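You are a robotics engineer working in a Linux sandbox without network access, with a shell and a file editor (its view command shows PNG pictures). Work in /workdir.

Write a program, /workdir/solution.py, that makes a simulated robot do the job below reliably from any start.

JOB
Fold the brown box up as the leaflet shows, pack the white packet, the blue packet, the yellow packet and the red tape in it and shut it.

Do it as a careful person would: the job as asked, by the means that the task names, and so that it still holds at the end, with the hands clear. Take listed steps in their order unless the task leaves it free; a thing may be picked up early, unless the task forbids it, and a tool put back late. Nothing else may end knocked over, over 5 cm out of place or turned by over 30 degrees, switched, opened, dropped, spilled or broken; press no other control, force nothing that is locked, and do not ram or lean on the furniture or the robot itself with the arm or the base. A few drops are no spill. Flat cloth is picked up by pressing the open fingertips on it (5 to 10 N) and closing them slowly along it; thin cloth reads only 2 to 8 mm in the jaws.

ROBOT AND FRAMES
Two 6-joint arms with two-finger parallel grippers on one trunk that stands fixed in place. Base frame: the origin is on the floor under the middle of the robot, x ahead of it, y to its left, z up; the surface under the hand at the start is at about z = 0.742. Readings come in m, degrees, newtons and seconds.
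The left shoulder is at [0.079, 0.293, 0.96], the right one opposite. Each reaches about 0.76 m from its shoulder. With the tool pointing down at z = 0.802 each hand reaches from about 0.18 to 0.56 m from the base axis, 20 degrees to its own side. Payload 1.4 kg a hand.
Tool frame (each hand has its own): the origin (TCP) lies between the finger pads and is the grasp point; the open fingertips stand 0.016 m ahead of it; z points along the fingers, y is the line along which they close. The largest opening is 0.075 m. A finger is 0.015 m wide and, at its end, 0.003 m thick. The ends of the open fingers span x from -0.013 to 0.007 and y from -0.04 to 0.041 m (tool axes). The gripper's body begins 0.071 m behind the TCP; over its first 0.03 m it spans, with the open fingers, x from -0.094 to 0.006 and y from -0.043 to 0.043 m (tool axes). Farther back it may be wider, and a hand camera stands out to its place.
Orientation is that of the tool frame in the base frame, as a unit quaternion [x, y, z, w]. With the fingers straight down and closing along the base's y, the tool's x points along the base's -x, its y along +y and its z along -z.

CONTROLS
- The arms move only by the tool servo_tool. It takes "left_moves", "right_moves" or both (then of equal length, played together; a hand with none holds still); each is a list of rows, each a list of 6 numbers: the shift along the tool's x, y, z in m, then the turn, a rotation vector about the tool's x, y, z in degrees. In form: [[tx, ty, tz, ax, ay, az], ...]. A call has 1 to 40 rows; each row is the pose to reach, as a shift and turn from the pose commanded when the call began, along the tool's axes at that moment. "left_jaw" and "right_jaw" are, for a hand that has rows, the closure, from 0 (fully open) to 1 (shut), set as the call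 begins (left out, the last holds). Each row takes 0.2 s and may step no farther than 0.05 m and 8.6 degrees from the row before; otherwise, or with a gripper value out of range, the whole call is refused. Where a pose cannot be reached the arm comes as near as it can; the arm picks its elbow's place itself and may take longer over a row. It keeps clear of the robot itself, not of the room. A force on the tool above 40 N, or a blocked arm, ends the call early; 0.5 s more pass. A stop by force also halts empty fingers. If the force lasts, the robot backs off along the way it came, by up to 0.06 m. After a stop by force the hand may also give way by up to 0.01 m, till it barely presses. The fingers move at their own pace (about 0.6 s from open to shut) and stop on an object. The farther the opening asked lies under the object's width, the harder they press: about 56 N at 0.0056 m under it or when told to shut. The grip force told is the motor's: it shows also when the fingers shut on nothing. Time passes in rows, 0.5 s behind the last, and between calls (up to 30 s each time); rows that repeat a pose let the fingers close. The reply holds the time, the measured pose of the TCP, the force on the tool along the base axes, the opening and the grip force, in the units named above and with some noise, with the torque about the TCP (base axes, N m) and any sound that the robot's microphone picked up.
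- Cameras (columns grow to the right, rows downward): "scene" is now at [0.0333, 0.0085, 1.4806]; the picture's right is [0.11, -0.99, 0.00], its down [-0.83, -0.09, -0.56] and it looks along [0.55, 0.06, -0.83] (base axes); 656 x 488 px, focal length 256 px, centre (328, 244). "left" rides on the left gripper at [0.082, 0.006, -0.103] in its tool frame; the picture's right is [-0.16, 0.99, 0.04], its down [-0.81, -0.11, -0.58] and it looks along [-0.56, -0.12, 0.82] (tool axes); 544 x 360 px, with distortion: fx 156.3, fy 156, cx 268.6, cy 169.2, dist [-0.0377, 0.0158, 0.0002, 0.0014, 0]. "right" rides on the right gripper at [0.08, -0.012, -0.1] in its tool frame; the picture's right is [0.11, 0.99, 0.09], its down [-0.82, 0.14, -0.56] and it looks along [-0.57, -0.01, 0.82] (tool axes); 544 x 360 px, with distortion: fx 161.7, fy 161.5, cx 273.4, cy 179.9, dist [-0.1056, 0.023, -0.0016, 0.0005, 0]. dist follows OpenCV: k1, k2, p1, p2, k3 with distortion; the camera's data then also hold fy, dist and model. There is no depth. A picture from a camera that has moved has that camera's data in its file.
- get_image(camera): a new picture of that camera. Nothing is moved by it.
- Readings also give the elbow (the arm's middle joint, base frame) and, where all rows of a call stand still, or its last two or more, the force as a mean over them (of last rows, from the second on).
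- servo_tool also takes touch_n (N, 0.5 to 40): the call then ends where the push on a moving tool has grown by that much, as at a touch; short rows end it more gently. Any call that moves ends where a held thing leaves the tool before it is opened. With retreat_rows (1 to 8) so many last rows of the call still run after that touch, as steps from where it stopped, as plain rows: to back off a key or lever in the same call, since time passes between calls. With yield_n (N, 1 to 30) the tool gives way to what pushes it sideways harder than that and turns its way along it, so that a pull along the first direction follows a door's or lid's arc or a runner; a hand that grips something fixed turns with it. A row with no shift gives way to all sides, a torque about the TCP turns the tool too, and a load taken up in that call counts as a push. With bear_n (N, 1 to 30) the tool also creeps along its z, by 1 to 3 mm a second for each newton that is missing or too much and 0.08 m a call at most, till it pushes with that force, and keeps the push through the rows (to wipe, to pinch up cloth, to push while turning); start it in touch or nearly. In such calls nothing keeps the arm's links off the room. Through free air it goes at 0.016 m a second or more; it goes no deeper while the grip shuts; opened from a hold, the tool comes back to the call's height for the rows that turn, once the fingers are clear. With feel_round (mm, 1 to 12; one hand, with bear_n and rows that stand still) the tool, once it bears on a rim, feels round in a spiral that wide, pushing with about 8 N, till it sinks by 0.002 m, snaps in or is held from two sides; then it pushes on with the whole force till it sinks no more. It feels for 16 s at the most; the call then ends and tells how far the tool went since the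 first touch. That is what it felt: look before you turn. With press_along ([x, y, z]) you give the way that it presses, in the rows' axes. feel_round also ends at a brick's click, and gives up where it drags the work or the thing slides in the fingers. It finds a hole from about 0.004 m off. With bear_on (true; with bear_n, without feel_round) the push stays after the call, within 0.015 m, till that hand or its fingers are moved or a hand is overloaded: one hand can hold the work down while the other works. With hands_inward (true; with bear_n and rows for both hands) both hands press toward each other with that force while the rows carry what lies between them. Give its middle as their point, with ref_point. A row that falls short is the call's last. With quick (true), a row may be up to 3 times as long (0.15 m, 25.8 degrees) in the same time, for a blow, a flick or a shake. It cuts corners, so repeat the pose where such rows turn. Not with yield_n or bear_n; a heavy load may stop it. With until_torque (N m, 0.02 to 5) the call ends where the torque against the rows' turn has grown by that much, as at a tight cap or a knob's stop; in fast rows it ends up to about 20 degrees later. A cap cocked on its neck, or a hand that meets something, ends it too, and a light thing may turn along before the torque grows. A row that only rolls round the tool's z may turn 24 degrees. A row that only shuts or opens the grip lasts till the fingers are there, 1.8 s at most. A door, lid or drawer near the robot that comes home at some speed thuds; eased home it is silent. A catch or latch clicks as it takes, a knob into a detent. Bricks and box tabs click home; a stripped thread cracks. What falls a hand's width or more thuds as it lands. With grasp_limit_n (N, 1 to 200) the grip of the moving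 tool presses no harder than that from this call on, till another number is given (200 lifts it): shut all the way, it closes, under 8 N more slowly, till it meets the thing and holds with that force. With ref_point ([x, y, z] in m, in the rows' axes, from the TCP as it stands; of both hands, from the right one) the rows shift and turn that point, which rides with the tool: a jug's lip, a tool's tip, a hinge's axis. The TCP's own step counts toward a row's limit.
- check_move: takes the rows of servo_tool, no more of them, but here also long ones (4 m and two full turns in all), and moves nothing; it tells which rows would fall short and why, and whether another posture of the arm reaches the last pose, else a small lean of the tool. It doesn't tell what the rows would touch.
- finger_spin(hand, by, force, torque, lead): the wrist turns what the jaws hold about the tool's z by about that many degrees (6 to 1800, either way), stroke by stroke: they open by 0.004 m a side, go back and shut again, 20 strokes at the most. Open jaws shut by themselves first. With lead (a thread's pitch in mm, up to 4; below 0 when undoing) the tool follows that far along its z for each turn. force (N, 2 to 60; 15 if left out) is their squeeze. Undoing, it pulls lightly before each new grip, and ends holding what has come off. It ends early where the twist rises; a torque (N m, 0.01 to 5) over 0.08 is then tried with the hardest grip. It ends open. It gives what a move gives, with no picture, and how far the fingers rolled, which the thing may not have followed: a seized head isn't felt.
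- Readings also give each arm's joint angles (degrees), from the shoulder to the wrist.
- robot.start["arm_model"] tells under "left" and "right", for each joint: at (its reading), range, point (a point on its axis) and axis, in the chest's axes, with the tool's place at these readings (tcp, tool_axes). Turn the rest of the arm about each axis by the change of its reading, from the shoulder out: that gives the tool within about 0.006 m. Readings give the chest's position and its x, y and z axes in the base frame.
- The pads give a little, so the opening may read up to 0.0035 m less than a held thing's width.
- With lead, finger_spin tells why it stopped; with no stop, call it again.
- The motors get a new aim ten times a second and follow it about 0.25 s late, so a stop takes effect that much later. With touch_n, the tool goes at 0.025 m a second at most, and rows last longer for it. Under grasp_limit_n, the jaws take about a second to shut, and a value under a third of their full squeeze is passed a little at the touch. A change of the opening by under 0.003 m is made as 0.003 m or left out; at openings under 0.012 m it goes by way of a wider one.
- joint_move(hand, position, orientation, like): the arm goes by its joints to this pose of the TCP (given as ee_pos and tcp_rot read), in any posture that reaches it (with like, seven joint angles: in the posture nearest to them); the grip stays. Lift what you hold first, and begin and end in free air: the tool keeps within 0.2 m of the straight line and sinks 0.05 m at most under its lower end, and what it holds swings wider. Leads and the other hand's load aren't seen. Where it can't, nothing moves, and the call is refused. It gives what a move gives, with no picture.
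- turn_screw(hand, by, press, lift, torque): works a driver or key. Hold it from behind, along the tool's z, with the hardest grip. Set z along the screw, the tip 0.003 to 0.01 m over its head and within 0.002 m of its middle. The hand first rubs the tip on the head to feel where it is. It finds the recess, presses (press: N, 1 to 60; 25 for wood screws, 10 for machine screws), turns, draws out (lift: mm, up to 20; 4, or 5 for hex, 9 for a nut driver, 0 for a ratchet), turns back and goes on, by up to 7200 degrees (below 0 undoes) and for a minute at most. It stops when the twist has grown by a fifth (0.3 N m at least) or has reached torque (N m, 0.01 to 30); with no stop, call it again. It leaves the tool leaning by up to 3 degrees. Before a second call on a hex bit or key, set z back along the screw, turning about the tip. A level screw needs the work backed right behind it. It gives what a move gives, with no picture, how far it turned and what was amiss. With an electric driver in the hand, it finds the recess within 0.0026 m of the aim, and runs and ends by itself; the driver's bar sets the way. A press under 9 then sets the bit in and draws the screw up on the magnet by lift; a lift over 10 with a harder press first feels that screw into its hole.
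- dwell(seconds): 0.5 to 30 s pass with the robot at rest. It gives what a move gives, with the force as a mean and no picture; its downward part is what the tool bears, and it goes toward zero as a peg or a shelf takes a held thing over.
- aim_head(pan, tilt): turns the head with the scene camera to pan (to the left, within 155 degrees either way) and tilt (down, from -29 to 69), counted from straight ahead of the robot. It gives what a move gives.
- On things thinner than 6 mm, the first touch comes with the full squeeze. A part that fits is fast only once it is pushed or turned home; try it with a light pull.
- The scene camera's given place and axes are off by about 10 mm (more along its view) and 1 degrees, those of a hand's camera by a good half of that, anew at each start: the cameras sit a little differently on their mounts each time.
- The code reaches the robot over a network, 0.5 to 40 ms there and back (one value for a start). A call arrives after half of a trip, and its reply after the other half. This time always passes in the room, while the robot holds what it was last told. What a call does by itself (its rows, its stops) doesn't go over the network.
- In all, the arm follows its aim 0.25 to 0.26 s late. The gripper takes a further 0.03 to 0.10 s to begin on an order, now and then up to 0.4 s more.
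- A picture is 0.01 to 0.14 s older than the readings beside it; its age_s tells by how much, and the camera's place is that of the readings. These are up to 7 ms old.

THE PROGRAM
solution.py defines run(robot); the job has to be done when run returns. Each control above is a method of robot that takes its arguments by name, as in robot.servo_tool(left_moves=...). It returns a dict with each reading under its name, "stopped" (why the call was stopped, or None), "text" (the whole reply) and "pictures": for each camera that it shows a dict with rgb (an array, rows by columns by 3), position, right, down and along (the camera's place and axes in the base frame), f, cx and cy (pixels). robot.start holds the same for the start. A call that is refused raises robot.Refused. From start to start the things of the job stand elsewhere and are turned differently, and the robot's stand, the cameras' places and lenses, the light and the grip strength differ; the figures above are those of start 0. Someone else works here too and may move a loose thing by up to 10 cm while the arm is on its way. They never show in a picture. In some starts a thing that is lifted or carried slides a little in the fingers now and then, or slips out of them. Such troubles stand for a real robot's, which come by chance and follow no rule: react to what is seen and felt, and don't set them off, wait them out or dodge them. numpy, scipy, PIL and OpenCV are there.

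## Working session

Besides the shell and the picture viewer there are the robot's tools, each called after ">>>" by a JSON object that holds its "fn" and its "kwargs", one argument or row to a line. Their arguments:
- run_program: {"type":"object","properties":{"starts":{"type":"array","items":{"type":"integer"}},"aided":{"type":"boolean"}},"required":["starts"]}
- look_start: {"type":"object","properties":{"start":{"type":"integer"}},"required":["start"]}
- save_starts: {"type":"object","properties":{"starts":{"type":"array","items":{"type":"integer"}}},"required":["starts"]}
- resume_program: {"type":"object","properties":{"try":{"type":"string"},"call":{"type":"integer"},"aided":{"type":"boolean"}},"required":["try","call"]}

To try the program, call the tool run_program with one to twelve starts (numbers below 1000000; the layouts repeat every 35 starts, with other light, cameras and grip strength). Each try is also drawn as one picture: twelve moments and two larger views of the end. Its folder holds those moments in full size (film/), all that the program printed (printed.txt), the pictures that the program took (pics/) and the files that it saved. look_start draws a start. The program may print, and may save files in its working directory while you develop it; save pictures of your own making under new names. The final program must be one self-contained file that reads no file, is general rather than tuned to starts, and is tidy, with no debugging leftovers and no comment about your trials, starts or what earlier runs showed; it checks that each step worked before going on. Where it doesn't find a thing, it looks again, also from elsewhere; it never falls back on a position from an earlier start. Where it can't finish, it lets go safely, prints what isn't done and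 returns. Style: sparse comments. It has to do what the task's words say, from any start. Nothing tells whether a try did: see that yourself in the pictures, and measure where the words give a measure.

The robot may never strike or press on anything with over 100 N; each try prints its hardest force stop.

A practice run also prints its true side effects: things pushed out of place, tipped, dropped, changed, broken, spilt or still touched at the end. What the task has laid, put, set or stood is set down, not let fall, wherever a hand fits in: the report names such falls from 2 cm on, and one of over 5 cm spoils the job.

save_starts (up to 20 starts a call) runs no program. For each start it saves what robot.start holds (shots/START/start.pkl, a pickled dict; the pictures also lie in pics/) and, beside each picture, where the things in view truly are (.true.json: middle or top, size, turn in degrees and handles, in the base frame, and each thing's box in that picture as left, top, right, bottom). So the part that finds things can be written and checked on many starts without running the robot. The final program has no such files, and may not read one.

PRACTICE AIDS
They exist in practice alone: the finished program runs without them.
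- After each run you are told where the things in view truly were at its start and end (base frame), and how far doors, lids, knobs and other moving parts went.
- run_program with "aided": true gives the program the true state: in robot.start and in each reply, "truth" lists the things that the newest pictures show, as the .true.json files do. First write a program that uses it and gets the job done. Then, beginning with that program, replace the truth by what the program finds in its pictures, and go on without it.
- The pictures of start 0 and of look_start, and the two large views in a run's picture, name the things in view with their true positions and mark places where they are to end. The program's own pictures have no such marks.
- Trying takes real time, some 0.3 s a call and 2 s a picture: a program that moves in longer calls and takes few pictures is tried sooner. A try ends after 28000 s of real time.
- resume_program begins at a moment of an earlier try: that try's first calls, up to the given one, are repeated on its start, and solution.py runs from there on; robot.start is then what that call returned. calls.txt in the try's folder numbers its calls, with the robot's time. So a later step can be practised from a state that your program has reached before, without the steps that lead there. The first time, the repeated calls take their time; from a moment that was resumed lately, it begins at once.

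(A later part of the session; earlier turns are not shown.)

```bash
cd /workdir/dev; cat fold.py
```

```text
from watch import *

# ---------------------------------------------------------------- folding

SIDES = ("left side", "right side")
FRONT = family("front wall") | {"left front ear", "right front ear"}
STANDING = {"front wall": 90, "wall top": 90, "inner wall": 90}
NUDGED = {"left front ear": 125, "right front ear": 125}
SPRING = 0.6  # the share of its bend that a crease keeps


class Folder(Watcher):
    """Each move is a generator: it plans up to its yield, raising NoWay if it can't, and acts after it."""

    def stroke(self, name, held):
        """Bends a panel on, to the held angle at most: one fingertip pins the card behind the crease, the other takes the panel along."""
        _, length, angle = self.box.crease(name)
        pin = (-min(length + 7, 67 - length * cosd(angle)), CARD / 2)
        held = min(held, 50 - 2.5 * pin[0])
        depth = CARD / 2 - np.dot([sind(held), -cosd(held)], pin)
        low, share, press = (-2.5, 0.08, 31) if self.box.angles[name] < 4 else (0, 0, 26 if angle < 50 else 20)
        touched, nudged = (STANDING, NUDGED) if name in STANDING else ({name, PANELS[name].parent}, {})

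        def end(way):
            if held < 90 + way.tilt:
                return way.tilt, length * cosd(held - way.tilt) - pin[0] * cosd(way.tilt)
            width = max(depth / sind(180 - held + way.tilt), -pin[0] - 24)
            return np.degrees(np.arcsin(depth / width)) + held - 180, width

        def path(way):
            start = way.at(pin, low, 75, press, share)
            bends = ((length * cosd(angle) - pin[0] - 2, angle + 1.2 * way.tilt), (end(way)[1], held))[:1 + (angle > 20)]
            return [start.backed(0.025 + length * sind(angle) * MM), start, way.at(pin, 0, 75).backed(0.075)] + \
                [way.at(pin, way.tilt, width, press).but(box=self.box.bent({name: self.box.angles[name] + bend - angle, **nudged}))
                 for width, bend in bends]

        places = (0, -15, 15, -30, 30) if "wing" in name else (0, -22, 22, -36, 36, -50, 50)
        ways = self.straddles(name, places, (0, -12, 12, -22, 22, -30, 30), (30, 26, 22))
        way = first(self.ranked(ways, path, {"floor", *touched}), "the " + name)
        yield way

        def tilt_to(tilts, closer, **options):
            width = arm.opening / MM
            self.go(arm, *(way.at(pin, tilt, max(width - closer / 2, narrowest), press, -0.01, 0.003 * tilt) for tilt in tilts),
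                    jaws={arm: max(width - closer, narrowest) * MM}, **options); self.say('tilt', way)
            return narrowest + 1.5 < arm.opening / MM < width - 1.5

        arm, (last, narrowest) = way.arm, end(way)
        self.park(self.other(arm))
        self.land(arm, *way.path[:2]); self.say('press', way)
        width = length * cosd(angle) - pin[0]
        jaws = {arm: (width - 11) * MM}
        self.go(arm, way.at(pin, low, width, press, share, drag=-low), jaws=jaws, grasp_limit_n=16 if low else 11, wait=6); self.say('squeeze', way)
        if low:  # A new crease resists most at about 16 degrees, and the edge creeps off the pad unless that is passed quickly.
            self.go(arm, *(way.at(pin, tilt, min(width, arm.opening / MM), press, drag=-low) for tilt in [low] * 5 + [3.5, 9.5, 15.5]),
                    jaws=jaws, grasp_limit_n=22); self.say('break', way)
            press = 26
        tilt_to(np.linspace(19 if low else 3, way.tilt, 8), 14, grasp_limit_n=11)
        for _ in range(6 * (angle > 20)):
            if not tilt_to([way.tilt] * 2, 11):
                break
        width = arm.opening / MM
        tilt = last if width < narrowest + 3 else way.tilt
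        self.go(arm, way.at(pin, tilt, width, press, 0.3 * (tilt < way.tilt), 0.1), jaws=None, wait=32); self.say('held', way)
        for share, force in ((0.15, 12), (0.5, 6), (0.75, 0)):
            self.go(arm, way.at(np.add(pin, (0, 3 * (not force))), tilt * (1 - share), width + share * (75 - width), force), grasp_limit_n=200)
        self.go(arm, way.path[2])
        self.watch(arm, {name: self.box.angles[name] + min(20, SPRING * held - angle)})

    def fold_ear(self, name, held):
        """Pushes an ear round its crease while the other hand holds the box down."""
        hinge, _, angle = self.box.crease(name)
        point = (-3 * np.sign(hinge[2, 0]), 46)

        def push(way, bend, force=0.0):
            return way.against(self.box.bent({name: bend}), name, point, force)

        def path(way):
            stances = [push(way, bend) for bend in np.linspace(angle - 15, held, 6)]
            return [stances[0].shifted(0.045 * UP).but(box=None), *stances, push(way, 0.45 * held).shifted(0.045 * UP)]

        ways = self.pokes(hinge[:3, 3])
        for way in ways:
            way.cost += max(0, 1 + 2 * way.axes[:, 0] @ hinge[:3, 1]) + ((way.arm is self.left) != ("front" in name))
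        spots = list(product((0, -35, 35), (255, 200, 125) if "front" in name else (-122, -175, -60)))
        way, pin = first(self.pinned(self.ranked(ways, path, {name}), spots, 12), "the " + name)
        yield way, pin

        arm = way.arm
        self.park(arm)
        self.land(pin.arm, pin.path[0], pin.path[-1])
        self.travel(arm, way.path[0])
        self.go(arm, way.path[1]); self.say('start', arm)
        self.go(arm, *[push(way, bend, bend / 120) for bend in np.linspace(angle - 15, held, 24)[1:]])
        self.robot.dwell(seconds=7); self.say('held', arm)
        self.go(arm, *[push(way, bend) for bend in np.linspace(held, 0.45 * held, 10)[1:]], way.path[-1])
        self.leave(pin.arm, pin.path[0])
        self.park(pin.arm)
        self.watch(arm, {name: SPRING * held})

    def crease_top(self):
        """Clamps the inner wall at its foot and tilts it, so that the first crease of the wall's top gives as well as the second."""
        _, length, angle = self.box.crease("inner wall")
        wide = min(length * cosd(angle) + 20, 75)

        def stand(way, opening):
            return way.at((-4.5 if opening > 6 else -1.5, CARD / 2), 0, opening, 24, 0.2)

        def tilted(way, tilt, opening=0.0, press=8):
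            box = self.box.bent({"wall top": tilt + 22, "inner wall": 68, **NUDGED})
            return way.around(box, "inner wall", 0, opening).but(push=np.r_[-press * UP, 0.04 * press * way.hinge[:3, 0]])

        def path(way):
            loose = tilted(way, 0, 24, 0)
            return [stand(way, wide).backed(0.075), stand(way, wide), tilted(way, 25), tilted(way, way.tilt), loose.backed(0.003), loose.backed(0.075)]

        ways = self.straddles("inner wall", (0, -12, 12, -26, 26, -42, 42), (0, -8, 8, -15, 15), (48, 44, 40))
        way = first(self.ranked(ways, path, STANDING), "the inner wall")
        yield way

        arm = way.arm
        self.park(self.other(arm))
        self.land(arm, *way.path[:2]); self.say('stand', way)
        for opening in np.linspace(wide, 3, int(wide / 7))[1:]:
            self.go(arm, stand(way, opening), grasp_limit_n=200); self.say('close', way)
        self.go(arm, *(tilted(way, tilt) for tilt in np.linspace(5, way.tilt, 14)))
        self.robot.dwell(seconds=8); self.say('held', way)
        self.go(arm, *(tilted(way, tilt, press=4) for tilt in np.linspace(way.tilt, 0, 8)[1:]))
        self.go(arm, way.path[-2], wait=3); self.say('open', way)
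        self.go(arm, way.path[-1])
        self.watch(arm, {"wall top": 42, "inner wall": 44})

    def roll_front(self):
        """One finger turns the inner wall down till its tabs are in the slots, the other stands the front wall up and backs it."""
        def roll(way, wall, fold, tilt, spare):
            box = self.box.bent({"front wall": wall, "wall top": fold / 2, "inner wall": fold / 2})
            tip = apply(invert(way.hinge) @ box.frames["inner wall"] @ PANELS["inner wall"].hinge, [0, 0.036, -CARD / 2 * MM])[1:] / MM
            tip += 3 * np.array([cosd(tilt), sind(tilt)]) * (wall + fold < 180 + tilt)
            opening = 30 if spare is None else (CARD / 2 - tip @ [sind(wall), -cosd(wall)]) / sind(wall - tilt) + spare
            return way.at(tip, tilt, opening).but(box=box)

        def path(way):
            stances = [roll(way, *key) for key in keys]
            loose = stances[-1].but(opening=0.026)
            return [stances[0].backed(0.03).but(box=None), *stances, loose, loose.backed(0.06)]

        wall, fold = self.box.angles["front wall"], self.box.angles["wall top"] + self.box.angles["inner wall"]
        keys = [(wall, bend, -38, None) for bend in np.linspace(fold - 10, 90, 4)]
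        keys += [(wall + 6, 156 - wall, -38, 14), (75, 95, -34, 2), (90, 100, -22, 0), (90, 112, -10, 0)]
        keys += [(90, bend, 0, 0) for bend in (124, 138, 152, 166, 180)]
        ways = self.straddles("front wall", (0, -25, 25, -45), (0, -12, 12, -24), arms=[self.left])
        way, pin = first(self.pinned(self.ranked(ways, path, FRONT), [(0, 40), (0, 60), (0, 125)], 22), "the front wall")
        yield way, pin

        arm = way.arm
        self.park(pin.arm)
        self.travel(arm, way.path[0])
        self.land(pin.arm, pin.path[0], pin.path[-1])
        for stance in way.path[1:-2]:
            self.insist(arm, stance, 10, speed=0.04, grasp_limit_n=200); self.say('roll', way)
        self.go(arm, way.path[-3].but(push=arm.push), jaws={arm: 0.004}, wait=20); self.say('squeeze', way)
        self.go(arm, way.path[-3], way.path[-2], wait=2); self.say('open', way)
        self.go(arm, way.path[-1])
        self.leave(pin.arm, pin.path[0])
        self.watch(pin.arm, STANDING)

    def lock_front(self, along):
        """Presses the tabs home, with the fingertips' edge across the wall's top."""
        def path(way):
            stance = Stance(frame(apply(self.box.pose, np.array([along, -92, 55]) * MM), way.axes), 0, -28 * UP)
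            return [stance.shifted(0.035 * UP), stance]

        ways = [way for arm in self.arms for way in self.squared(arm, (-5, -15, -25), spins=(90, -90))]
        way = first(self.ranked(ways, path, FRONT), "the front wall's top")
        yield way

        self.park(self.other(way.arm))
        self.land(way.arm, *way.path); self.say('ridge', way.arm)
        self.go(way.arm, way.path[1].but(push=-31 * UP), wait=20); self.say('ridge', way.arm)
        self.leave(way.arm, way.path[0])
        self.watch(way.arm, STANDING)

    def raise_back(self):
        """Draws the back wall up by the taut lid, so that its crease gives first, and then pushes both over."""
        def bent(total):
            lid = max(total - 90, min(total / 4, 10))
            return self.box.bent({"back wall": total - lid, "lid": lid})

        def pull(way):
            def grip(bend, force=0.0):
                box = self.box.bent({"back wall": bend, "lid": 0, "flap": self.box.angles["flap"] + 4})
                return way.around(box, "flap", 18).but(push=box.frames["lid"][:3, :3] @ [0, force, force / 4])

            start, end = way.around(self.box, "flap", 18, 24), grip(way.tilt)
            return [start.backed(0.04), start, way.around(self.box, "flap", 18),
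                    *(grip(bend, 4) for bend in np.linspace(self.box.angles["back wall"], way.tilt, 7)[1:]),
                    end, end.but(opening=0.03), end.but(opening=0.03).backed(0.04)]

        def push(way, total):
            stance = way.against(bent(total), "lid", (way.along, np.interp(total, (10, 25, 50, 80), (175, 165, 160, 70))), palm=True)
            return stance.shifted(max(0, self.table[2, 3] + 0.004 + 0.0075 * abs(way.axes[2, 0]) - stance.pose[2, 3]) * UP)

        def shove(way):
            start = push(way, 3).shifted(0.022 * self.box.pose[:3, 1])
            return [start.backed(0.06), start] + [push(way, total) for total in (3, 25, 50, 80, 105, 130)] + [push(way, 50).backed(0.05)]

        pulls = self.straddles("flap", (0, 30, -30), (0, -15, 15, -30, 30), (60, 50, 42), [self.right])
        puller = first(self.ranked(pulls, pull, family("lid")), "the flap")
        shoves = [way for along in (0, 40) for way in self.squared(self.right, (-40, -34), along=along)]
        pusher = first(self.ranked(shoves, shove, family("back wall")), "the lid")
        pin = first(self.pins(puller, list(product((0, 35), (-45, -25, -60))), 16, puller.path[3:-3:2] + pusher.path[-3:-1]), "the box's floor")
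        yield puller, pusher, pin

        arm = self.right
        self.park(pin.arm)
        self.travel(arm, puller.path[0])
        self.land(pin.arm, pin.path[0], pin.path[-1])
        self.go(arm, puller.path[1])
        self.go(arm, puller.path[2], wait=3); self.say('pinch', arm)
        self.go(arm, *puller.path[3:-3], speed=0.05)
        self.robot.dwell(seconds=7); self.say('drawn', arm)
        for stance in puller.path[-3:]:
            self.go(arm, stance, wait=1)
        self.box = bent(25)
        self.travel(arm, pusher.path[0])
        self.go(arm, *pusher.path[1:3], speed=0.04); self.say('under', arm)
        self.go(arm, *[push(pusher, total) for total in range(5, 131, 5)])
        self.robot.dwell(seconds=7); self.say('held', arm)
        self.go(arm, *[push(pusher, total) for total in range(125, 45, -5)], pusher.path[-1])
        self.box = self.box.bent({"back wall": 43, "lid": 16})
        self.leave(pin.arm, pin.path[0])
        self.park(arm)
        self.watch(pin.arm, {"back wall": 43, "lid": 16})

    def shut(self):
        """One hand pushes the lid over; the other is first a stop before the box, then tucks the flap in."""
        def bent(total, flap=55):
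            wall = np.interp(total, (0, 64, 125), (0, 45, 90))
            return self.box.bent({"back wall": wall, "lid": total - wall, "flap": flap})

        def push(way, total, force=0.0):
            reach = np.interp(total, (50, 80, 150), (160, 66, 60)) if total < 150 else 52 / sind(total - 90)
            return way.against(bent(total), "lid", (way.along, reach), force, True, 0.066)

        def tuck(way, total, flap):
            box, upward = bent(total, flap), way.axes[:, 1] * np.sign(way.axes[2, 1])
            return Stance(frame(apply(box.frames["flap"], [way.along * MM, 0.361, -0.0015]) + upward * 0.0375, way.axes), 0.075, box=box)

        def pushes(way):
            return [push(way, start).backed(0.05), *(push(way, total, 2) for total in (start, 80, 110, 140, 167)),
                    push(way, 180, 12), push(way, 180).backed(0.05)]

        def stops(way):
            stance = way.at(apply(self.box.pose, [way.along * MM, -0.102, -0.002]), 8)
            return [stance.backed(0.07).but(box=bent(140)), stance.but(box=bent(140))]

        def tucks(way):
            return [tuck(way, 152, 50).backed(0.02), tuck(way, 154, 55), tuck(way, 159, 92), tuck(way, 167.5, 101)]

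        start = min(self.box.angles["back wall"] + self.box.angles["lid"] - 14, 100)
        touched = set(SIZES) | family("back wall")
        lid, stop, flap = first(((lid, stop, flap) for along in (0, 25)
                                 for lid in self.ranked(self.squared(self.right, (-36,), (0, 8, -8), along=along), pushes, touched)
                                 for flap in islice(self.ranked(self.squared(self.left, (25, 32, 40), (0, 10, -10), along=along), tucks, touched | FRONT, lid.path[4:6]), 1)
                                 for stop in self.ranked(self.squared(self.left, (35, 42, 28), along=along), stops, touched | FRONT | {"floor"}, lid.path[4:5])),
                                "the lid")
        yield lid, stop, flap

        def both(upper, lower):
            force = self.left.push + 0.8 * self.left.lack()
            force[2] = np.clip(force[2], -2, 1)
            self.move({self.right: [(upper.pose, upper.push - force * [1, 1, 0, 0, 0, 0])], self.left: [(lower.pose, force)]}, speed=0.03, wait=1); self.say('both', self.left)

        self.park(self.right)
        self.land(self.left, *stop.path)
        self.travel(self.right, lid.path[0])
        self.go(self.right, *[push(lid, total, np.interp(total, (78, 135), (0, 2))) for total in np.linspace(start, 140, 20)], speed=0.06); self.say('round', self.right)
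        self.leave(self.left, stop.path[0])
        self.watch(self.left, {"back wall": 90, "lid": 50})
        self.go(self.right, *[push(lid, total, 2) for total in (145, 150, 156)], speed=0.04); self.say('lid', self.right)
        self.box = bent(156)
        self.travel(self.left, tuck(flap, 152, 50).backed(0.02))
        self.go(self.left, tuck(flap, 154, 55))
        for angle in (58, 64, 70, 76, 82, 88, 92, 92):
            both(push(lid, 154), tuck(flap, 159, angle))
        for total in (162, 165, 167.5):
            both(push(lid, total - 3), tuck(flap, total, 92))
        for angle in (95, 98, 101, 104, 107):
            both(push(lid, 165), tuck(flap, 167.5, angle))
        both(push(lid, 169, 5), tuck(flap, 168, angle))
        away = tuck(flap, 168, angle).shifted(0.005 * UP - 0.008 * self.box.pose[:3, 1])
        self.go(self.left, away, away.backed(0.05), speed=0.04); self.say('away', self.left)
        self.go(self.right, *[push(lid, total, 5) for total in (174, 177, 180)], push(lid, 180, 12), speed=0.03, wait=10); self.say('press', self.right)
        self.go(self.right, push(lid, 180), push(lid, 180).shifted(0.004 * (UP + self.box.pose[:3, 1])), push(lid, 180).backed(0.05), speed=0.02)
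        self.box = bent(180, 90)
        self.park(self.right)
        self.watch(self.left, {"back wall": 90, "lid": 90, "flap": 90})
```

```bash
cd /workdir/dev; cat pack.py aided.py dbg.py mock.py x2.py x4.py b.sh last.sh brief.py mall.sh
```

```text
from fold import *

# ---------------------------------------------------------------- moving things

HANDY = np.array([0.42, -0.02])  # where both arms get at the box best
INSIDE = np.array([[-70, -68], [70, 76]])  # mm of the floor that the wings and the flap leave free


class Packer(Folder):
    def free(self, thing, more=np.zeros((0, 3))):
        """The room around a thing on the table."""
        others = np.vstack([self.clutter({thing.name}), self.box.cloud(), self.leaflet, more])
        return min(cdist(thing.cloud[::3, :2], others[:, :2]).min(), self.on_table(thing.cloud))

    def packed(self, thing):
        local = apply(invert(self.box.pose), thing.cloud)[:, :2] / MM
        return np.all(local > INSIDE[0] - 9) and np.all(local < INSIDE[1] + 9)

    def slots(self, thing):
        """Places for a thing in the free quarters of the box, with their costs."""
        others, places = self.clutter({thing.name}), []
        for corner, spin in product(corners(*INSIDE.T, [0])[:, :2], range(0, 360, 30 if thing.round else 90)):
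            half = np.sign(corner) * np.roll(thing.size[:2], spin // 90) / 2
            inner, outer = INSIDE.mean(0) + half + 3 * np.sign(corner), corner - half
            for shares in product((0.6, 0), repeat=2):
                pose = self.box.pose @ frame(np.r_[inner + shares * (outer - inner), CARD / 2] * MM, turn(spin * UP))
                if cdist(thing.moved(pose @ invert(thing.pose)).cloud, others).min() > 0.005:
                    places.append((-0.3 * sum(shares), pose))
        return places

    def spots(self, thing, swept=np.zeros((0, 3))):
        """Free places for a thing on the table, with their costs."""
        arm = min(self.arms, key=lambda arm: np.linalg.norm(arm.points[0] - self.box.pose[:3, 3]) - 0.06 * (arm is self.left))
        disc, places = Thing(thing.name, np.eye(4), (72, 72, 20)), []
        for place in corners(np.arange(0.05, 0.5, 0.025), np.arange(0.36, -0.37, -0.025), [0]):
            pose = self.table @ frame(place)
            if self.free(disc.moved(pose), swept) > 0.01:
                cost = max(np.linalg.norm((pose[:3, 3] - arm.points[0])[:2]), 0.42) - place[1] / 2
                places.append((10 * cost, pose))
        places = sorted(places, key=lambda entry: entry[0])[:16]
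        return [(cost, pose @ frame(axes=turn(spin * UP))) for cost, pose in places for spin in range(0, 360, 30)]

    def carries(self, thing, places):
        """Ways to take a thing by two of its sides and set it down at one of the places."""
        def take(grip):
            stance = grip.at(thing.pose[:3, 3] + 0.004 * UP, opening=min(grip.width + grip.play, 0.075))
            stance = stance.shifted(grip.axes[:, 2] * [1, 1, 0] * grip.ahead)
            return [stance.shifted(0.045 * UP), stance, stance.but(opening=grip.width).shifted(lift)]

        def put(way):
            end = grip.path[1].but(pose=way.motion @ grip.path[1].pose, opening=grip.width + 0.007)
            over = [grip.path[2].but(pose=blend(grip.path[2].pose, end.shifted(lift).pose, share)) for share in (0, 0.25, 0.5, 0.75, 1)]
            return [*over, end.shifted(lift / 2), end]

        lift, grips = (self.box.pose[2, 3] + 0.068 - thing.pose[2, 3]) * UP, []
        for arm, spin, lean, play in product(self.arms, range(0, 360, 30 if thing.round else 90), (0, 14, 24, 34, 44), (0.024, 0.011)):
            width = thing.size[1 - spin // 90 % 2] * MM
            grips.append(Poke(arm=arm, axes=thing.pose[:3, :3] @ turn(spin * UP) @ turn(-lean * EY) @ DOWN, width=width, play=play,
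                              dbg=(spin, lean),  #D
                              ahead=0.005 if lean < 40 else -0.012, cost=lean / 60 + 10 * width - 50 * play))
        for grip in islice(self.ranked(grips, take, {thing.name, "floor"}), 14):
            ways = [Poke(arm=grip.arm, grip=grip, motion=pose @ invert(thing.pose), cost=cost) for cost, pose in places]
            yield from islice(self.ranked(ways, put, {thing.name, "floor"}), 3)

    def carry(self, name, places):
        """Takes a thing to one of the places that a function gives for it."""
        way = first(self.carries(self.things[name], places(self.things[name])), "the " + name)
        yield way, way.grip

        arm = way.arm
        self.park(self.other(arm))
        self.travel(arm, way.grip.path[0])
        before = self.things[name].pose
        self.watch_thing(arm, name)
        motion = self.things[name].pose @ invert(before)
        if np.any(np.greater(gap(before, self.things[name].pose), (0.007, 10))):
            return
        above, start, raised = (stance.but(pose=motion @ stance.pose) for stance in way.grip.path)
        self.go(arm, above, start.shifted(0.024 * UP))
        self.settle(arm, arm.goal)
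        self.go(arm, start.but(pose=frame(-0.024 * UP) @ arm.goal), speed=0.04, wait=1); self.say('down', arm)
        if arm.pose[2, 3] > start.pose[2, 3] + 0.008:
            raise Setback(f"the fingers came down on the {name}")
        self.go(arm, start, jaws={arm: 0}, grasp_limit_n=10, wait=6); self.say('grip', arm)
        for leg in ([raised], way.path[1:-2], [way.path[-1].shifted(-0.002 * UP)]):
            if abs(arm.opening - way.grip.width) > 0.006:
                raise Setback(f"the {name} is not in the fingers")
            self.go(arm, *leg, jaws=None, speed=0.06, wait=1); self.say('leg', arm)
        self.go(arm, way.path[-1], grasp_limit_n=200, wait=2)
        self.go(arm, way.path[-3].but(opening=way.path[-1].opening), speed=0.06)
        self.things[name] = self.things[name].moved(way.motion @ invert(motion))
        self.watch_thing(arm, name)

    def slide(self, name):
        """Draws a thing that is too far off to be gripped nearer with a fingertip."""
        def path(way):
            stance = way.at(way.place, 0 if thing.round else 4)
            end = stance.but(pose=frame(way.shift) @ stance.pose, push=stance.push[:3] - 0.5 * stance.push[2] * unit(way.shift))
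            return [stance.shifted(0.03 * UP), stance, end, end.shifted(0.03 * UP)]

        thing, ways = self.things[name], []
        for arm, swerve, length in product(self.arms, (0, -25, 25, -50, 50), (0.09, 0.05)):
            shift = turn(swerve * UP) @ unit((arm.points[0] - thing.pose[:3, 3]) * [1, 1, 0]) * length
            if min(self.free(thing.moved(frame(shift * share))) for share in (0.25, 0.5, 0.75, 1)) > min(self.free(thing) - 0.002, 0.008):
                place = thing.pose[:3, 3] + (thing.size[2] - 8 * thing.round) * MM * UP + 0.004 * unit(shift)
                for way in self.pokes(place, (35, 45, 55, 62, 68), (0, -90, 90), arms=[arm]):
                    way.shift, way.cost = shift, way.cost + abs(swerve) / 60 - 10 * length
                    ways.append(way)
        way = first(self.ranked(ways, path, {name}), "the " + name)
        yield way

        self.park(self.other(way.arm))
        self.land(way.arm, *way.path[:2]); self.say('on', way.arm)
        self.go(way.arm, way.path[2], speed=0.03); self.say('slid', way.arm)
        self.leave(way.arm, way.path[3])
        self.things[name] = thing.moved(frame(way.shift))
        self.watch_thing(way.arm, name)

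    def awkwardness(self, pose):
        return np.linalg.norm(pose[:2, 3] - HANDY) + 0.002 * gap(pose, frame(axes=turn(180 * UP)))[1]

    def courses(self):
        """Courses on which the box could slide elsewhere, handiest end first, each with what it sweeps and the things in its way."""
        start, found = self.box.pose, []
        shape = apply(invert(start), self.box.cloud()[::3])
        middles = np.array([thing.pose[:2, 3] for thing in self.things.values()])
        wanted = np.minimum(cdist(middles, apply(start, shape)[:, :2]).min(1) - 0.003, 0.06)
        front = apply(invert(self.table), self.leaflet)[:, 0].min()
        for x, y, yaw in product(np.arange(0.1, 0.25, 0.02), np.arange(-0.04, 0.29, 0.03), range(-24, 33, 8)):
            end = self.table @ frame([x, y, CARD / 2 * MM], turn((180 + yaw) * UP))
            local = apply(invert(self.table) @ end, shape)
            if local[:, 0].max() > front - 0.012 or local[:, 1].max() > TABLE[2, 1] * MM:
                continue
            course = [blend(start, end, share) for share in np.linspace(0, 1, 4)]
            swept = np.vstack([apply(pose, shape) for pose in course])
            blocking = [name for name, near in zip(self.things, cdist(middles, swept[:, :2]).min(1) < wanted) if near]
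            found.append((self.awkwardness(end) + gap(start, end)[0] / 4 + 0.08 * len(blocking), course, swept, blocking))
        return [entry[1:] for entry in sorted(found, key=lambda entry: entry[0])]

    def drag(self, course):
        """Slides the box by one of its raised sides."""
        def path(way):
            grip = way.around(self.box.bent({way.name: way.tilt}), way.name, 30)
            moved = [grip.but(pose=pose @ invert(course[0]) @ grip.pose, box=Carton(pose, grip.box.angles)) for pose in course]
            start, end = grip.but(opening=0.04), moved[-1].but(opening=0.04)
            return [start.backed(0.05), start, *moved, end, end.backed(0.05)]

        ways = [Straddle(**vars(way), name=name) for name in SIDES if self.box.angles[name] > 45
                for way in self.straddles(name, (0, -40, 40), (0, -15, 15, -30, 30), np.minimum(self.box.angles[name] + np.array([15, 5]), 90))]
        way = first(self.ranked(ways, path, SIDES), "the box's sides")
        yield way

        self.park(self.other(way.arm))
        self.travel(way.arm, way.path[0])
        self.go(way.arm, way.path[1])
        self.go(way.arm, way.path[2], wait=3); self.say('pinched', way.arm)
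        self.go(way.arm, *way.path[3:-2], speed=0.05); self.say('dragged', way.arm)
        self.box = Carton(course[-1], self.box.angles)
        self.go(way.arm, way.path[-2], wait=2)
        self.go(way.arm, way.path[-1])
        self.watch(way.arm, {})
from dbg import *
class Aided(Dev):
    record=True; stop=None
    def begin(s):
        s.survey()
        t=s.robot.known['brown box']
        s.off=s.box.pose@invert(frame([*t['centre'][:2],s.box.pose[2,3]],turn(UP*t['yaw'])))
        s.things={n:true_thing(s,n) for n in SIZES}
    def shots(s,arm,kind,expected):
        if not s.record: return s.robot.dwell(seconds=0.5)
        views=[s.look(arm)]*(arm is not None)+[s.look()]
        if kind=='box' and s.robot.calls%2:
            keep=s.box; s.box=true_box(s); views+=list(islice(s.peeks(s.box.pose[:3,3],.16),1)); s.box=keep
        os.makedirs('rec',exist_ok=True)
        pickle.dump(dict(kind=kind,views=[pack_view(v) for v in views],expected=expected,state=state_of(s),age=dict(s.robot.age)),open(f'rec/{s.robot.calls}.pkl','wb'))
    def watch(s,arm,angles):
        s.shots(arm,'box',angles)
        keep=s.box=s.box.bent(angles); s.box=true_box(s)
        s.things={n:true_thing(s,n,t.pose) for n,t in s.things.items()}
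        tell(s,'watch')
        if gap(keep.pose,s.box.pose)[0]>.04: raise SystemError('box moved')
    def watch_thing(s,arm,name):
        s.shots(arm,'thing',name)
        s.things[name]=true_thing(s,name,s.things[name].pose); s.box=true_box(s)
        tell(s,'watch')
    def planned(s,move,args,ways):
        Dev.planned(s,move,args,ways)
        if move.__name__==s.stop: raise SystemError('stop')
def guarded(rig,f):
    import traceback
    try: f()
    except Exception as e: log('END',rig.robot.calls,repr(e),WHYS,[(f.name,f.lineno) for f in traceback.extract_tb(e.__traceback__)][-5:])
    else: log('DONE',rig.robot.calls,rig.robot.time)
    save(rig)
def resumed(robot,cls=Aided):
    name=open('/workdir/dev/resume.txt').read().split()
    for n in name:
        rig=load(cls,robot,n); rig.stop=None; rig.quiet=(); rig.snaps=()
        if all(np.linalg.norm((a.read@invert(TIP))[:3,3]-robot.start[a.name+'_ee_pos'])<.0015 for a in rig.arms) and n.split('/')[0][3:]==os.path.basename(os.getcwd())[3:] or len(name)==1: return rig
from job import *
import pickle, os, re, time
np.set_printoptions(precision=1, suppress=True, linewidth=220)
SHORT={'right side':'Rs','left side':'Ls','right front ear':'RFe','left front ear':'LFe','right back ear':'RBe','left back ear':'LBe','front wall':'fw','wall top':'top','inner wall':'in','back wall':'bw','lid':'lid','right wing':'Rw','left wing':'Lw','flap':'flap'}
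def pname(t): return t['name'][10:].replace('lid ','')
class Spy:
    def __init__(self, robot, calls=0):
        self.r, self.calls, self.start, self.Refused, self.truth = robot, calls, robot.start, robot.Refused, robot.start.get('truth')
        self.known={t['name']:t for t in self.truth or []}; self.age={}
    def __getattr__(self, name):
        def call(**k):
            self.calls += 1
            reply = getattr(self.r, name)(**k)
            self.truth = reply.get('truth'); self.reply={k:v for k,v in reply.items() if k!='pictures'}; self.time=reply.get('time_s',0)
            self.known.update({t['name']:t for t in self.truth or []}); self.age.update({t['name']:self.calls for t in self.truth or []})
            extra = [l[:150] for l in reply['text'].split('\n') if not re.match(r'(left|right)(_| joints)|time_s|chest|head|taken|stops so far|stopped in', l)]
            if extra or reply['stopped']: log('  #', self.calls, name, (reply['stopped'] or '')[:120], extra)
            return reply
        return call
    def moved(self,*a): pass
    def state(self):
        out = []
        for t in self.truth or []:
            if t['name'] == 'brown box': out.insert(0, "box%.0f,%.0f/%.0f"%(*np.array(t['centre'][:2])*1000,t['yaw'])+('/T%.0f'%t['tilt'] if t['tilt']>1 else ''))
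            elif pname(t) in SHORT and 'now' in t: out.append(f"{SHORT[pname(t)]}={t['now']:.0f}")
            elif t['name'] in SIZES: out.append(t['name'][0].upper()+"=%.0f,%.0f,%.0f/%.0f"%(*np.array(t['centre'])*1000,t['yaw'])+('/T%.0f'%t['tilt'] if t.get('tilt',0)>2 else ''))
        return ' '.join(out[:1] + sorted(o for o in out[1:]))
def state_of(rig):
    d={k: v for k, v in rig.__dict__.items() if k not in ('arms','left','right','robot','views')}
    d['box']=(rig.box.pose,rig.box.angles); d['things']={n:(t.pose,t.size) for n,t in rig.things.items()}
    return rig.robot.calls,d,[dict(a.__dict__) for a in rig.arms],rig.robot.known
def save(rig, name=None):
    os.makedirs('st',exist_ok=True); pickle.dump(state_of(rig), open(f'st/{name or rig.robot.calls}.pkl', 'wb'))
def load(cls, robot, path):
    calls, d, arms, known = pickle.load(open('/workdir/runs/' + path.replace('/','/st/') + '.pkl', 'rb'))
    rig = cls.__new__(cls); rig.__dict__.update(d); rig.arms = []
    if robot: rig.robot = Spy(robot, calls); rig.robot.known={**known,**rig.robot.known}
    for a in arms:
        arm = Arm.__new__(Arm); arm.__dict__.update(a); rig.arms.append(arm)
    rig.left, rig.right = rig.arms
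    rig.box=Carton(*rig.box); rig.things={n:Thing(n,*v) for n,v in rig.things.items()}
    return rig
LAST=set()
def tell(rig, what, *arms):
    global LAST
    B = invert(rig.box.pose); f=lambda v:','.join(f'{x:.0f}' for x in v)
    now=[w for w in rig.robot.state().replace('=-0','=0').split()]
    new=[w for w in now if w not in LAST and not (w.endswith('=0') and not any(l.startswith(w[:-1]) for l in LAST))]
    LAST={l for l in LAST if '=' in l and not any(l.split('=')[0]==w.split('=')[0] for w in now)}|set(now)
    log(f'  {rig.robot.calls} {what}:', *[f"{a.name[0]} {f(apply(B, a.pose[:3,3])*1000)} e{f(B[:3,:3]@(a.pose-a.goal)[:3,3]*1000)} F{f(B[:3,:3]@a.force)}"+(f" o{a.opening*1000:.1f}" if a.opening>.0005 else '') for a in arms], '|', *new)
def true_box(rig):
    angles=dict(rig.box.angles); pose=rig.box.pose
    for t in rig.robot.known.values():
        if pname(t) in angles and 'now' in t: angles[pname(t)]=t['now']
        if t['name']=='brown box': pose=rig.off@frame([*t['centre'][:2],pose[2,3]],turn(UP*t['yaw']))
    return Carton(pose,angles)
def true_thing(rig,name,like=None):
    t=rig.robot.known[name]; P=rig.off@frame([*t['centre'][:2],rig.table[2,3]],turn(UP*t['yaw']))
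    if like is not None:
        P=min((P@frame(axes=turn(UP*a)) for a in (range(360) if 'tape' in name else (0,180))),key=lambda p:gap(p,like)[1]); P[2,3]=like[2,3]
    return Thing(name,P)
def describe(w):
    return w.arm.name[0]+str(tuple(round(float(x)) for x in (*getattr(w,'dbg',()),*(getattr(w,k) for k in ('along','flip','lean','tilt') if hasattr(w,k))))).replace(' ','')+'%.1f'%w.ease
class Dev(Job):
    quiet=(); snaps=()
    def snap(self,*cams):
        os.makedirs('my',exist_ok=True)
        for c in cams or ('scene','left','right'):
            im=np.asarray(self.robot.get_image(camera=c)['pictures'][c]['rgb'])[...,::-1]; cv2.imwrite(f'my/{self.robot.calls%1000:03d}_{c}.png',im)
    def say(self,w,way):
        if w in self.snaps: self.snap(*self.snaps[w].split())
        if w in self.quiet: return
        if isinstance(way,Arm): return tell(self,w,way)
        a=way.arm; f=apply(invert(way.hinge)@a.pose,[[0,a.opening/2,0],[0,-a.opening/2,0]])[:,1:]*1000
        tell(self,w+" "+','.join('%.0f'%x for x in f[np.argsort(f[:,0])].ravel()),a)
    def planned(self,move,args,ways):
        WHYS.clear()
        if self.robot.calls: save(self)
        log(f'{self.robot.calls} {move.__name__}',*[a if isinstance(a,(str,int,float)) else getattr(a,'__name__','') for a in args],*map(describe,ways if isinstance(ways,tuple) else [ways]),*([six(args[0][-1])[[0,1,5]]] if move.__name__=='drag' else []))
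def pack_view(v): return dict(rgb=cv2.imencode('.png',v.rgb.astype(np.uint8))[1],focal=v.focal,centre=v.centre,dist=v.dist,given=v.given,pose=v.pose,arm=v.arm and v.arm.name,angles=v.angles,hidden=np.packbits(v.hidden))
def unpack_view(d):
    v=View.__new__(View); v.__dict__.update(d); v.rgb=(v.rgb if v.rgb.ndim==3 else cv2.imdecode(v.rgb,1)).astype(np.float32); v.hidden=np.unpackbits(v.hidden).reshape(v.rgb.shape[:2]); return v
from dbg import *
import sys, kin, traceback
class Fake:
    calls=0; Refused=KeyError
    def __init__(s,st): s.start=st
    def dwell(s,**k): pass
class Mock(Dev):
    def say(s,*a): pass
    def send(s,rows,jaws=None,**o):
        for a,r in rows.items():
            a.aim=r[-1]; a.read=a.forward(a.motors(a.goal)[0])
            if jaws and a in jaws: a.opening=jaws[a] or (o.get('grasp_limit_n')==10)*s.width
        return dict(stopped=None)
    def planned(s,m,a,w):
        Dev.planned(s,m,a,w)
        if m.__name__==s.stop: raise Failed('stop')
        if m.__name__=='carry': s.width=w[1].width
    def jump(s,a,p): a.goal=a.aim=p; a.read=a.forward(a.motors(p)[0])
    def watch(s,arm,angles):
        s.box=s.box.bent(angles)
        for n in angles:
            if 'ear' in n: s.box=s.box.bent({PANELS[n].parent:69})
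    def watch_thing(s,arm,name): pass
    def insist(s,arm,st,most,**o): s.go(arm,st)
def setup(n):
    L=pickle.load(open('/workdir/dev/layouts.pkl','rb'))[n]
    m=Mock(Fake(pickle.load(open(f'/workdir/shots/{n}/start.pkl','rb')))); m.width=0
    m.box=Carton(L['b']@frame([0,0,.0015])); m.furnish(L['t'],L['t']@frame([.355,0,0]))
    m.things={k:Thing(k,frame([*t['centre'][:2],L['z']],turn(UP*t['yaw']))) for k,t in L['T'].items() if k in SIZES}
    for a in m.arms: m.jump(a,m.parked(a))
    return m
if __name__=='__main__':
  for n in map(int,sys.argv[1:]):
    os.makedirs(f'/tmp/mock/{n}',exist_ok=True); os.chdir(f'/tmp/mock/{n}'); open('log.txt','w'); t0=time.time()
    m=setup(n); res='ok'; m.stop=os.environ.get('STOP')
    try: m.work()
    except Failed as e: res=f'FAILED {e} {WHYS}'
    T=open('log.txt').read()
    print(n,'%.0fs'%(time.time()-t0),'drags',T.count('0 drag'),'carries',T.count('0 carry'),'slides',T.count('0 slide'),'lacks',T.count('lacks'),res,flush=True)
from aided import *
def run(robot):
    rig=Aided(Spy(robot)); rig.begin(); rig.stop='lock_front'; rig.quiet=('tilt','press','close','start','squeeze','stand','pinched','dragged')
    guarded(rig,rig.work)
from aided import *
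def run(robot):
    s=resumed(robot)
    def f():
        path=lambda w:[st.but(box=s.box.bent({'wall top':0,'inner wall':0})) for st in (w.at((-10,70),0,0),w.at((-10,30),0,0),w.at((30,14),0,0),w.at((30,1.5),0,0,6),w.at((30,14),0,0),w.at((10,25),0,0),w.at((-10,60),0,0))]
        way=first(s.ranked(s.straddles('inner wall',(0,-30)),path,STANDING),'x'); a=way.arm
        s.park(s.other(a)); s.travel(a,way.path[0])
        for st in way.path[1:]: s.go(a,st,speed=.04,wait=10); s.say('p',way)
        s.robot.dwell(seconds=20); s.say('p',way)
    guarded(s,f)
cd /workdir/dev; python3 build.py kin arm body carton vis rig plan watch fold pack job dbg $@ && python3 -m pyflakes /workdir/solution.py 2>/dev/null | head; python3 -c "import ast;ast.parse(open(\"/workdir/solution.py\").read())"
cd /workdir; d=$(ls -d runs/* | tail -1); cat $d/log.txt | cut -c1-220; python3 dev/show.py $(basename $d) $@
import sys,glob,re
# one line per run of moves
for d in sorted(glob.glob(f'/workdir/runs/{sys.argv[1]}*')):
    out=[];last=None
    for l in open(d+'/log.txt'):
        l=l.rstrip()
        m=re.match(r'(\d+) ([a-z_]+) ?([a-z ]*)',l)
        if m:
            key=m.group(2)+' '+m.group(3).strip()
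            if key!=last: out.append(f'| {m.group(1)} '+(m.group(2) if m.group(2) not in('stroke','fold_ear') else '')+(' '+m.group(3)[:1] if m.group(2) in('carry','slide') else ''))
            last=key
        elif ' watch:' in l: out.append(','.join(w for w in l.split('|')[1].split() if not re.match(r'box|[BRWY]=',w)) or '.')
        elif 'click' in l or 'thud' in l: out.append(re.search('heard: ([a-z, ]*)',l).group(1).upper())
        elif 'SETBACK' in l or 'lacks' in l or 'ERR' in l: out.append('<'+l.strip()[:60]+'>')
        elif l.startswith(('END','DONE')): out.append(l[:230])
    t=' '.join(out)
    if len(sys.argv)>2 and sys.argv[2] in t: t=t[t.index(sys.argv[2])-5:]
    print(d.split('/')[-1],t)
cd /workdir/dev; export OMP_NUM_THREADS=1; (python3 mock.py $(seq 0 2 34) > /tmp/m0.txt 2>&1 & python3 mock.py $(seq 1 2 34) > /tmp/m1.txt 2>&1; wait); sort -n /tmp/m0.txt /tmp/m1.txt | cut -c1-200
```

```bash
cd /workdir; python3 dev/brief.py 085 | cut -c1-1800; sed -n '/^284 /,$p' runs/085_start8/log.txt | cut -c1-200
```

```text
085_start13 | 37  Ls=20 Ls=34 Ls=61 Ls=79 | 101  Rs=21 Rs=35 Rs=62 Rs=76 | 172 drag . | 182  LFe=90 | 196 drag Ls=79 | 209  Rs=76 RFe=89 | 240  LBe=89 | 254  RBe=92 | 270  RFe=89,Rs=76,in=11,top=0 LFe=80,RFe=89,Rs=73,in=18,top=0 in=25,top=0 RFe=89,in=45,top=1 in=50,top=1 | 356 crease_top fw=1,in=50 END 376 NoWay('no hand gets at the front wall') {'reach': 120984, 'touched1': 14696, 'things0': 8211, 'virtual': 21591, 'touched0': 1711, 'things1': 276, 'plate0': 111} [('do', 1512), ('do', 1505), ('act', 1491), ('stroke', 1049),
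085_start21 | 38  Ls=20 Ls=31 Ls=61 Ls=79 | 108  . Rs=18 Rs=28 Rs=32 Rs=61 Rs=73 | 208  LFe=90 | 222 drag . | 230  RFe=89 | 246  LBe=90 | 258  RBe=92 | 278  LFe=90 in=8,top=6 in=16,top=9 in=22,top=26 | 340 crease_top fw=1,top=55 END 358 NoWay('no hand gets at the front wall') {'reach': 120882, 'touched1': 19250, 'virtual': 30129, 'things1': 1076, 'touched0': 2575, 'things0': 98, 'plate0': 38} [('do', 1512), ('do', 1505), ('act', 1491), ('stroke', 1049), (
085_start4 | 40  . . Rs=21 Rs=28 Rs=56 Rs=71 Rs=76 | 163  . . Ls=17 Ls=30 Ls=57 Ls=74 | 265  LFe=87 | 280  RFe=90 | 298  LBe=92 | 317  RBe=92 | 333  LBe=91,in=6,top=1 LFe=87,top=1 top=2 LFe=80,RFe=90,in=19,top=3 RFe=90,in=39,top=6 in=46,top=6 | 432 crease_top fw=1,in=55 END 455 NoWay('no hand gets at the front wall') {'reach': 119121, 'touched1': 14629, 'things0': 8753, 'virtual': 23665, 'touched0': 1267, 'things1': 145} [('do', 1512), ('do', 1505), ('act', 1491), ('stroke', 1049), ('first', 745)
085_start8 | 39  Rs=20 Rs=29 <SETBACK the right hand was stopped> Rs=36 Rs=66 Rs=77 | 116 drag . | 124  Ls=20 Ls=34 Ls=62 Ls=77 | 197 carry b . . | 214 drag . | 224  LFe=90 | 238  RFe=87 | 254  LBe=89 | 272  RBe=93 | 284  LFe=90,RFe=87 LFe=90,Ls=78,RFe=87 in=8,top=6 in=15,top=8 RFe=85,Rs=70,in=35,top=10 in=42,top=9 | 382 drag Ls=77,Rs=78 | 390 crease_top . | 410  LFe=90,RFe=87,fw=13,in=43,top=45 LFe=90,RFe=87,fw=20,in=41,top=45 LFe=90,RFe=87,fw=47 fw=44,in=36,top=45 END 472 NoWay('no hand gets at the front wall') {'reach': 167426, 'touched1': 25974, 'virtual': 3905, 'things1': 802, 'plate0': 49} [('do', 1512), ('do', 1505), ('act', 1491), ('stroke', 1049), ('first', 745)]
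284 stroke inner wall 92 l(-36,0,0,26)1.0
  291 break -9,2,55,20: l 39,-171,11 e3,-0,1 F2,-4,31 o65.8 | box442,-74/179 in=11 top=10
  293 held -9,5,37,27: l 37,-162,16 e1,-1,3 F7,-3,29 o51.1 | box445,-76/-180 LFe=100 Ls=78 RBe=92 RFe=91 in=-1 top=1
  302 watch: | LFe=90 RFe=87
302 stroke inner wall 92 l(-36,0,0,26)1.0
  309 break -7,1,55,19: l 41,-172,10 e5,-2,-0 F2,-3,32 o65.1 | box446,-75/-180 in=11 top=12
  311 held -6,5,37,27: l 37,-163,16 e1,-1,3 F5,-5,27 o48.6 | box449,-77/-179 LFe=93 Ls=81 RFe=86 in=0 top=3
  320 watch: | box449,-78/-179 LFe=90 Ls=78 RFe=87
320 stroke inner wall 92 l(-22,0,-12,30)1.0
  326 break -6,0,54,17: l 26,-172,8 e4,-2,-4 F1,-3,30 o61.6 | box449,-76/-179 in=12 top=13
  328 held -6,5,45,35: l 23,-167,20 e1,-5,3 F-2,1,26 o58.8 | in=23 top=20
  334 watch: | box448,-76/-179 in=8 top=6
334 stroke inner wall 92 l(-22,0,-12,30)1.0
  342 held -10,5,40,34: l 24,-163,20 e2,-2,2 F1,0,25 o57.4 | in=33 top=21
  348 watch: | box448,-77/-178 in=15 top=8
348 stroke inner wall 92 l(-22,0,-12,30)1.0
  357 held -13,5,26,27: l 26,-154,16 e4,-1,2 F-0,-3,27 o44.8 | box448,-76/-178 in=64 top=22
  365 watch: | box448,-78/-179 RFe=85 Rs=70 in=35 top=10
365 stroke inner wall 92 l(0,0,-22,30)1.0
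  373 held -27,5,16,29: l 3,-142,17 e3,0,1 F-0,-1,28 o48.3 | box448,-77/-179 in=75 top=22
  382 watch: | box448,-79/-179 in=42 top=9
  no way no hand gets at the inner wall {'table': 1, 'reach': 412, 'things3': 8}
  course [ 423.6  -45.5 -180. ] []
382 drag  l(0,180,0,85)1.0 [ 423.6  -45.5 -180. ]
  390 watch: | box424,-45/179 Ls=77 Rs=78
390 crease_top l(-12,0,-15,40)0.5
  405 held -0,5,3,7: l 15,-149,6 e3,1,-1 F2,-2,8 o3.5 | in=65 top=68
  407 open -4,4,19,4: l 17,-155,4 e5,-1,-4 F-0,1,-1 o23.4 | box422,-45/178 in=42 top=38
  410 watch: |
410 stroke front wall 96 l(0,0,-12,30)1.0
  417 break -8,0,51,16: l 3,-118,8 e3,0,-4 F2,-4,30 o60.2 | box422,-43/178 fw=17 in=43 top=82
  419 held -7,6,43,35: l 0,-114,20 e0,-3,3 F-1,2,25 o58.1 | LFe=102 RFe=102 Rs=77 fw=35 in=42 top=80
  427 watch: | box422,-44/178 LFe=90 RFe=87 fw=13 in=43 top=45
427 stroke front wall 96 l(0,0,-12,30)1.0
  434 held -13,6,37,35: l 3,-109,20 e3,-1,3 F1,-1,26 o58.1 | LFe=91 RFe=91 fw=50 in=39 top=68
  440 watch: | LFe=90 RFe=87 fw=20 in=41 top=45
440 stroke front wall 96 l(0,0,-12,30)1.0
  448 held -16,5,21,26: l 3,-99,16 e3,-1,2 F1,-1,28 o42.3 | box422,-43/178 LFe=95 RFe=95 fw=83 in=40 top=42
  454 watch: | box422,-44/178 LFe=90 RFe=87 fw=47
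454 stroke front wall 96 l(-22,0,0,22)0.3
  # 459 servo_tool stopped in row 3 (left hand): the held thing left the tool; the commanded pose is now the measured one []
  463 held -20,4,26,25: l 24,-100,15 e2,-11,4 F1,0,23 o51.4 | box423,-52/179 LBe=88 fw=65 in=26 top=40
  472 watch: | box423,-57/179 fw=44 in=36 top=45
  no way no hand gets at the front wall {'things': 1, 'reach': 469, 'things3': 21, 'touched1': 81, 'virtual': 17}
END 472 NoWay('no hand gets at the front wall') {'reach': 167426, 'touched1': 25974, 'virtual': 3905, 'things1': 802, 'plate0': 49} [('do', 1512), ('do', 1505), ('act', 1491), ('stroke', 1049), ('firs
```

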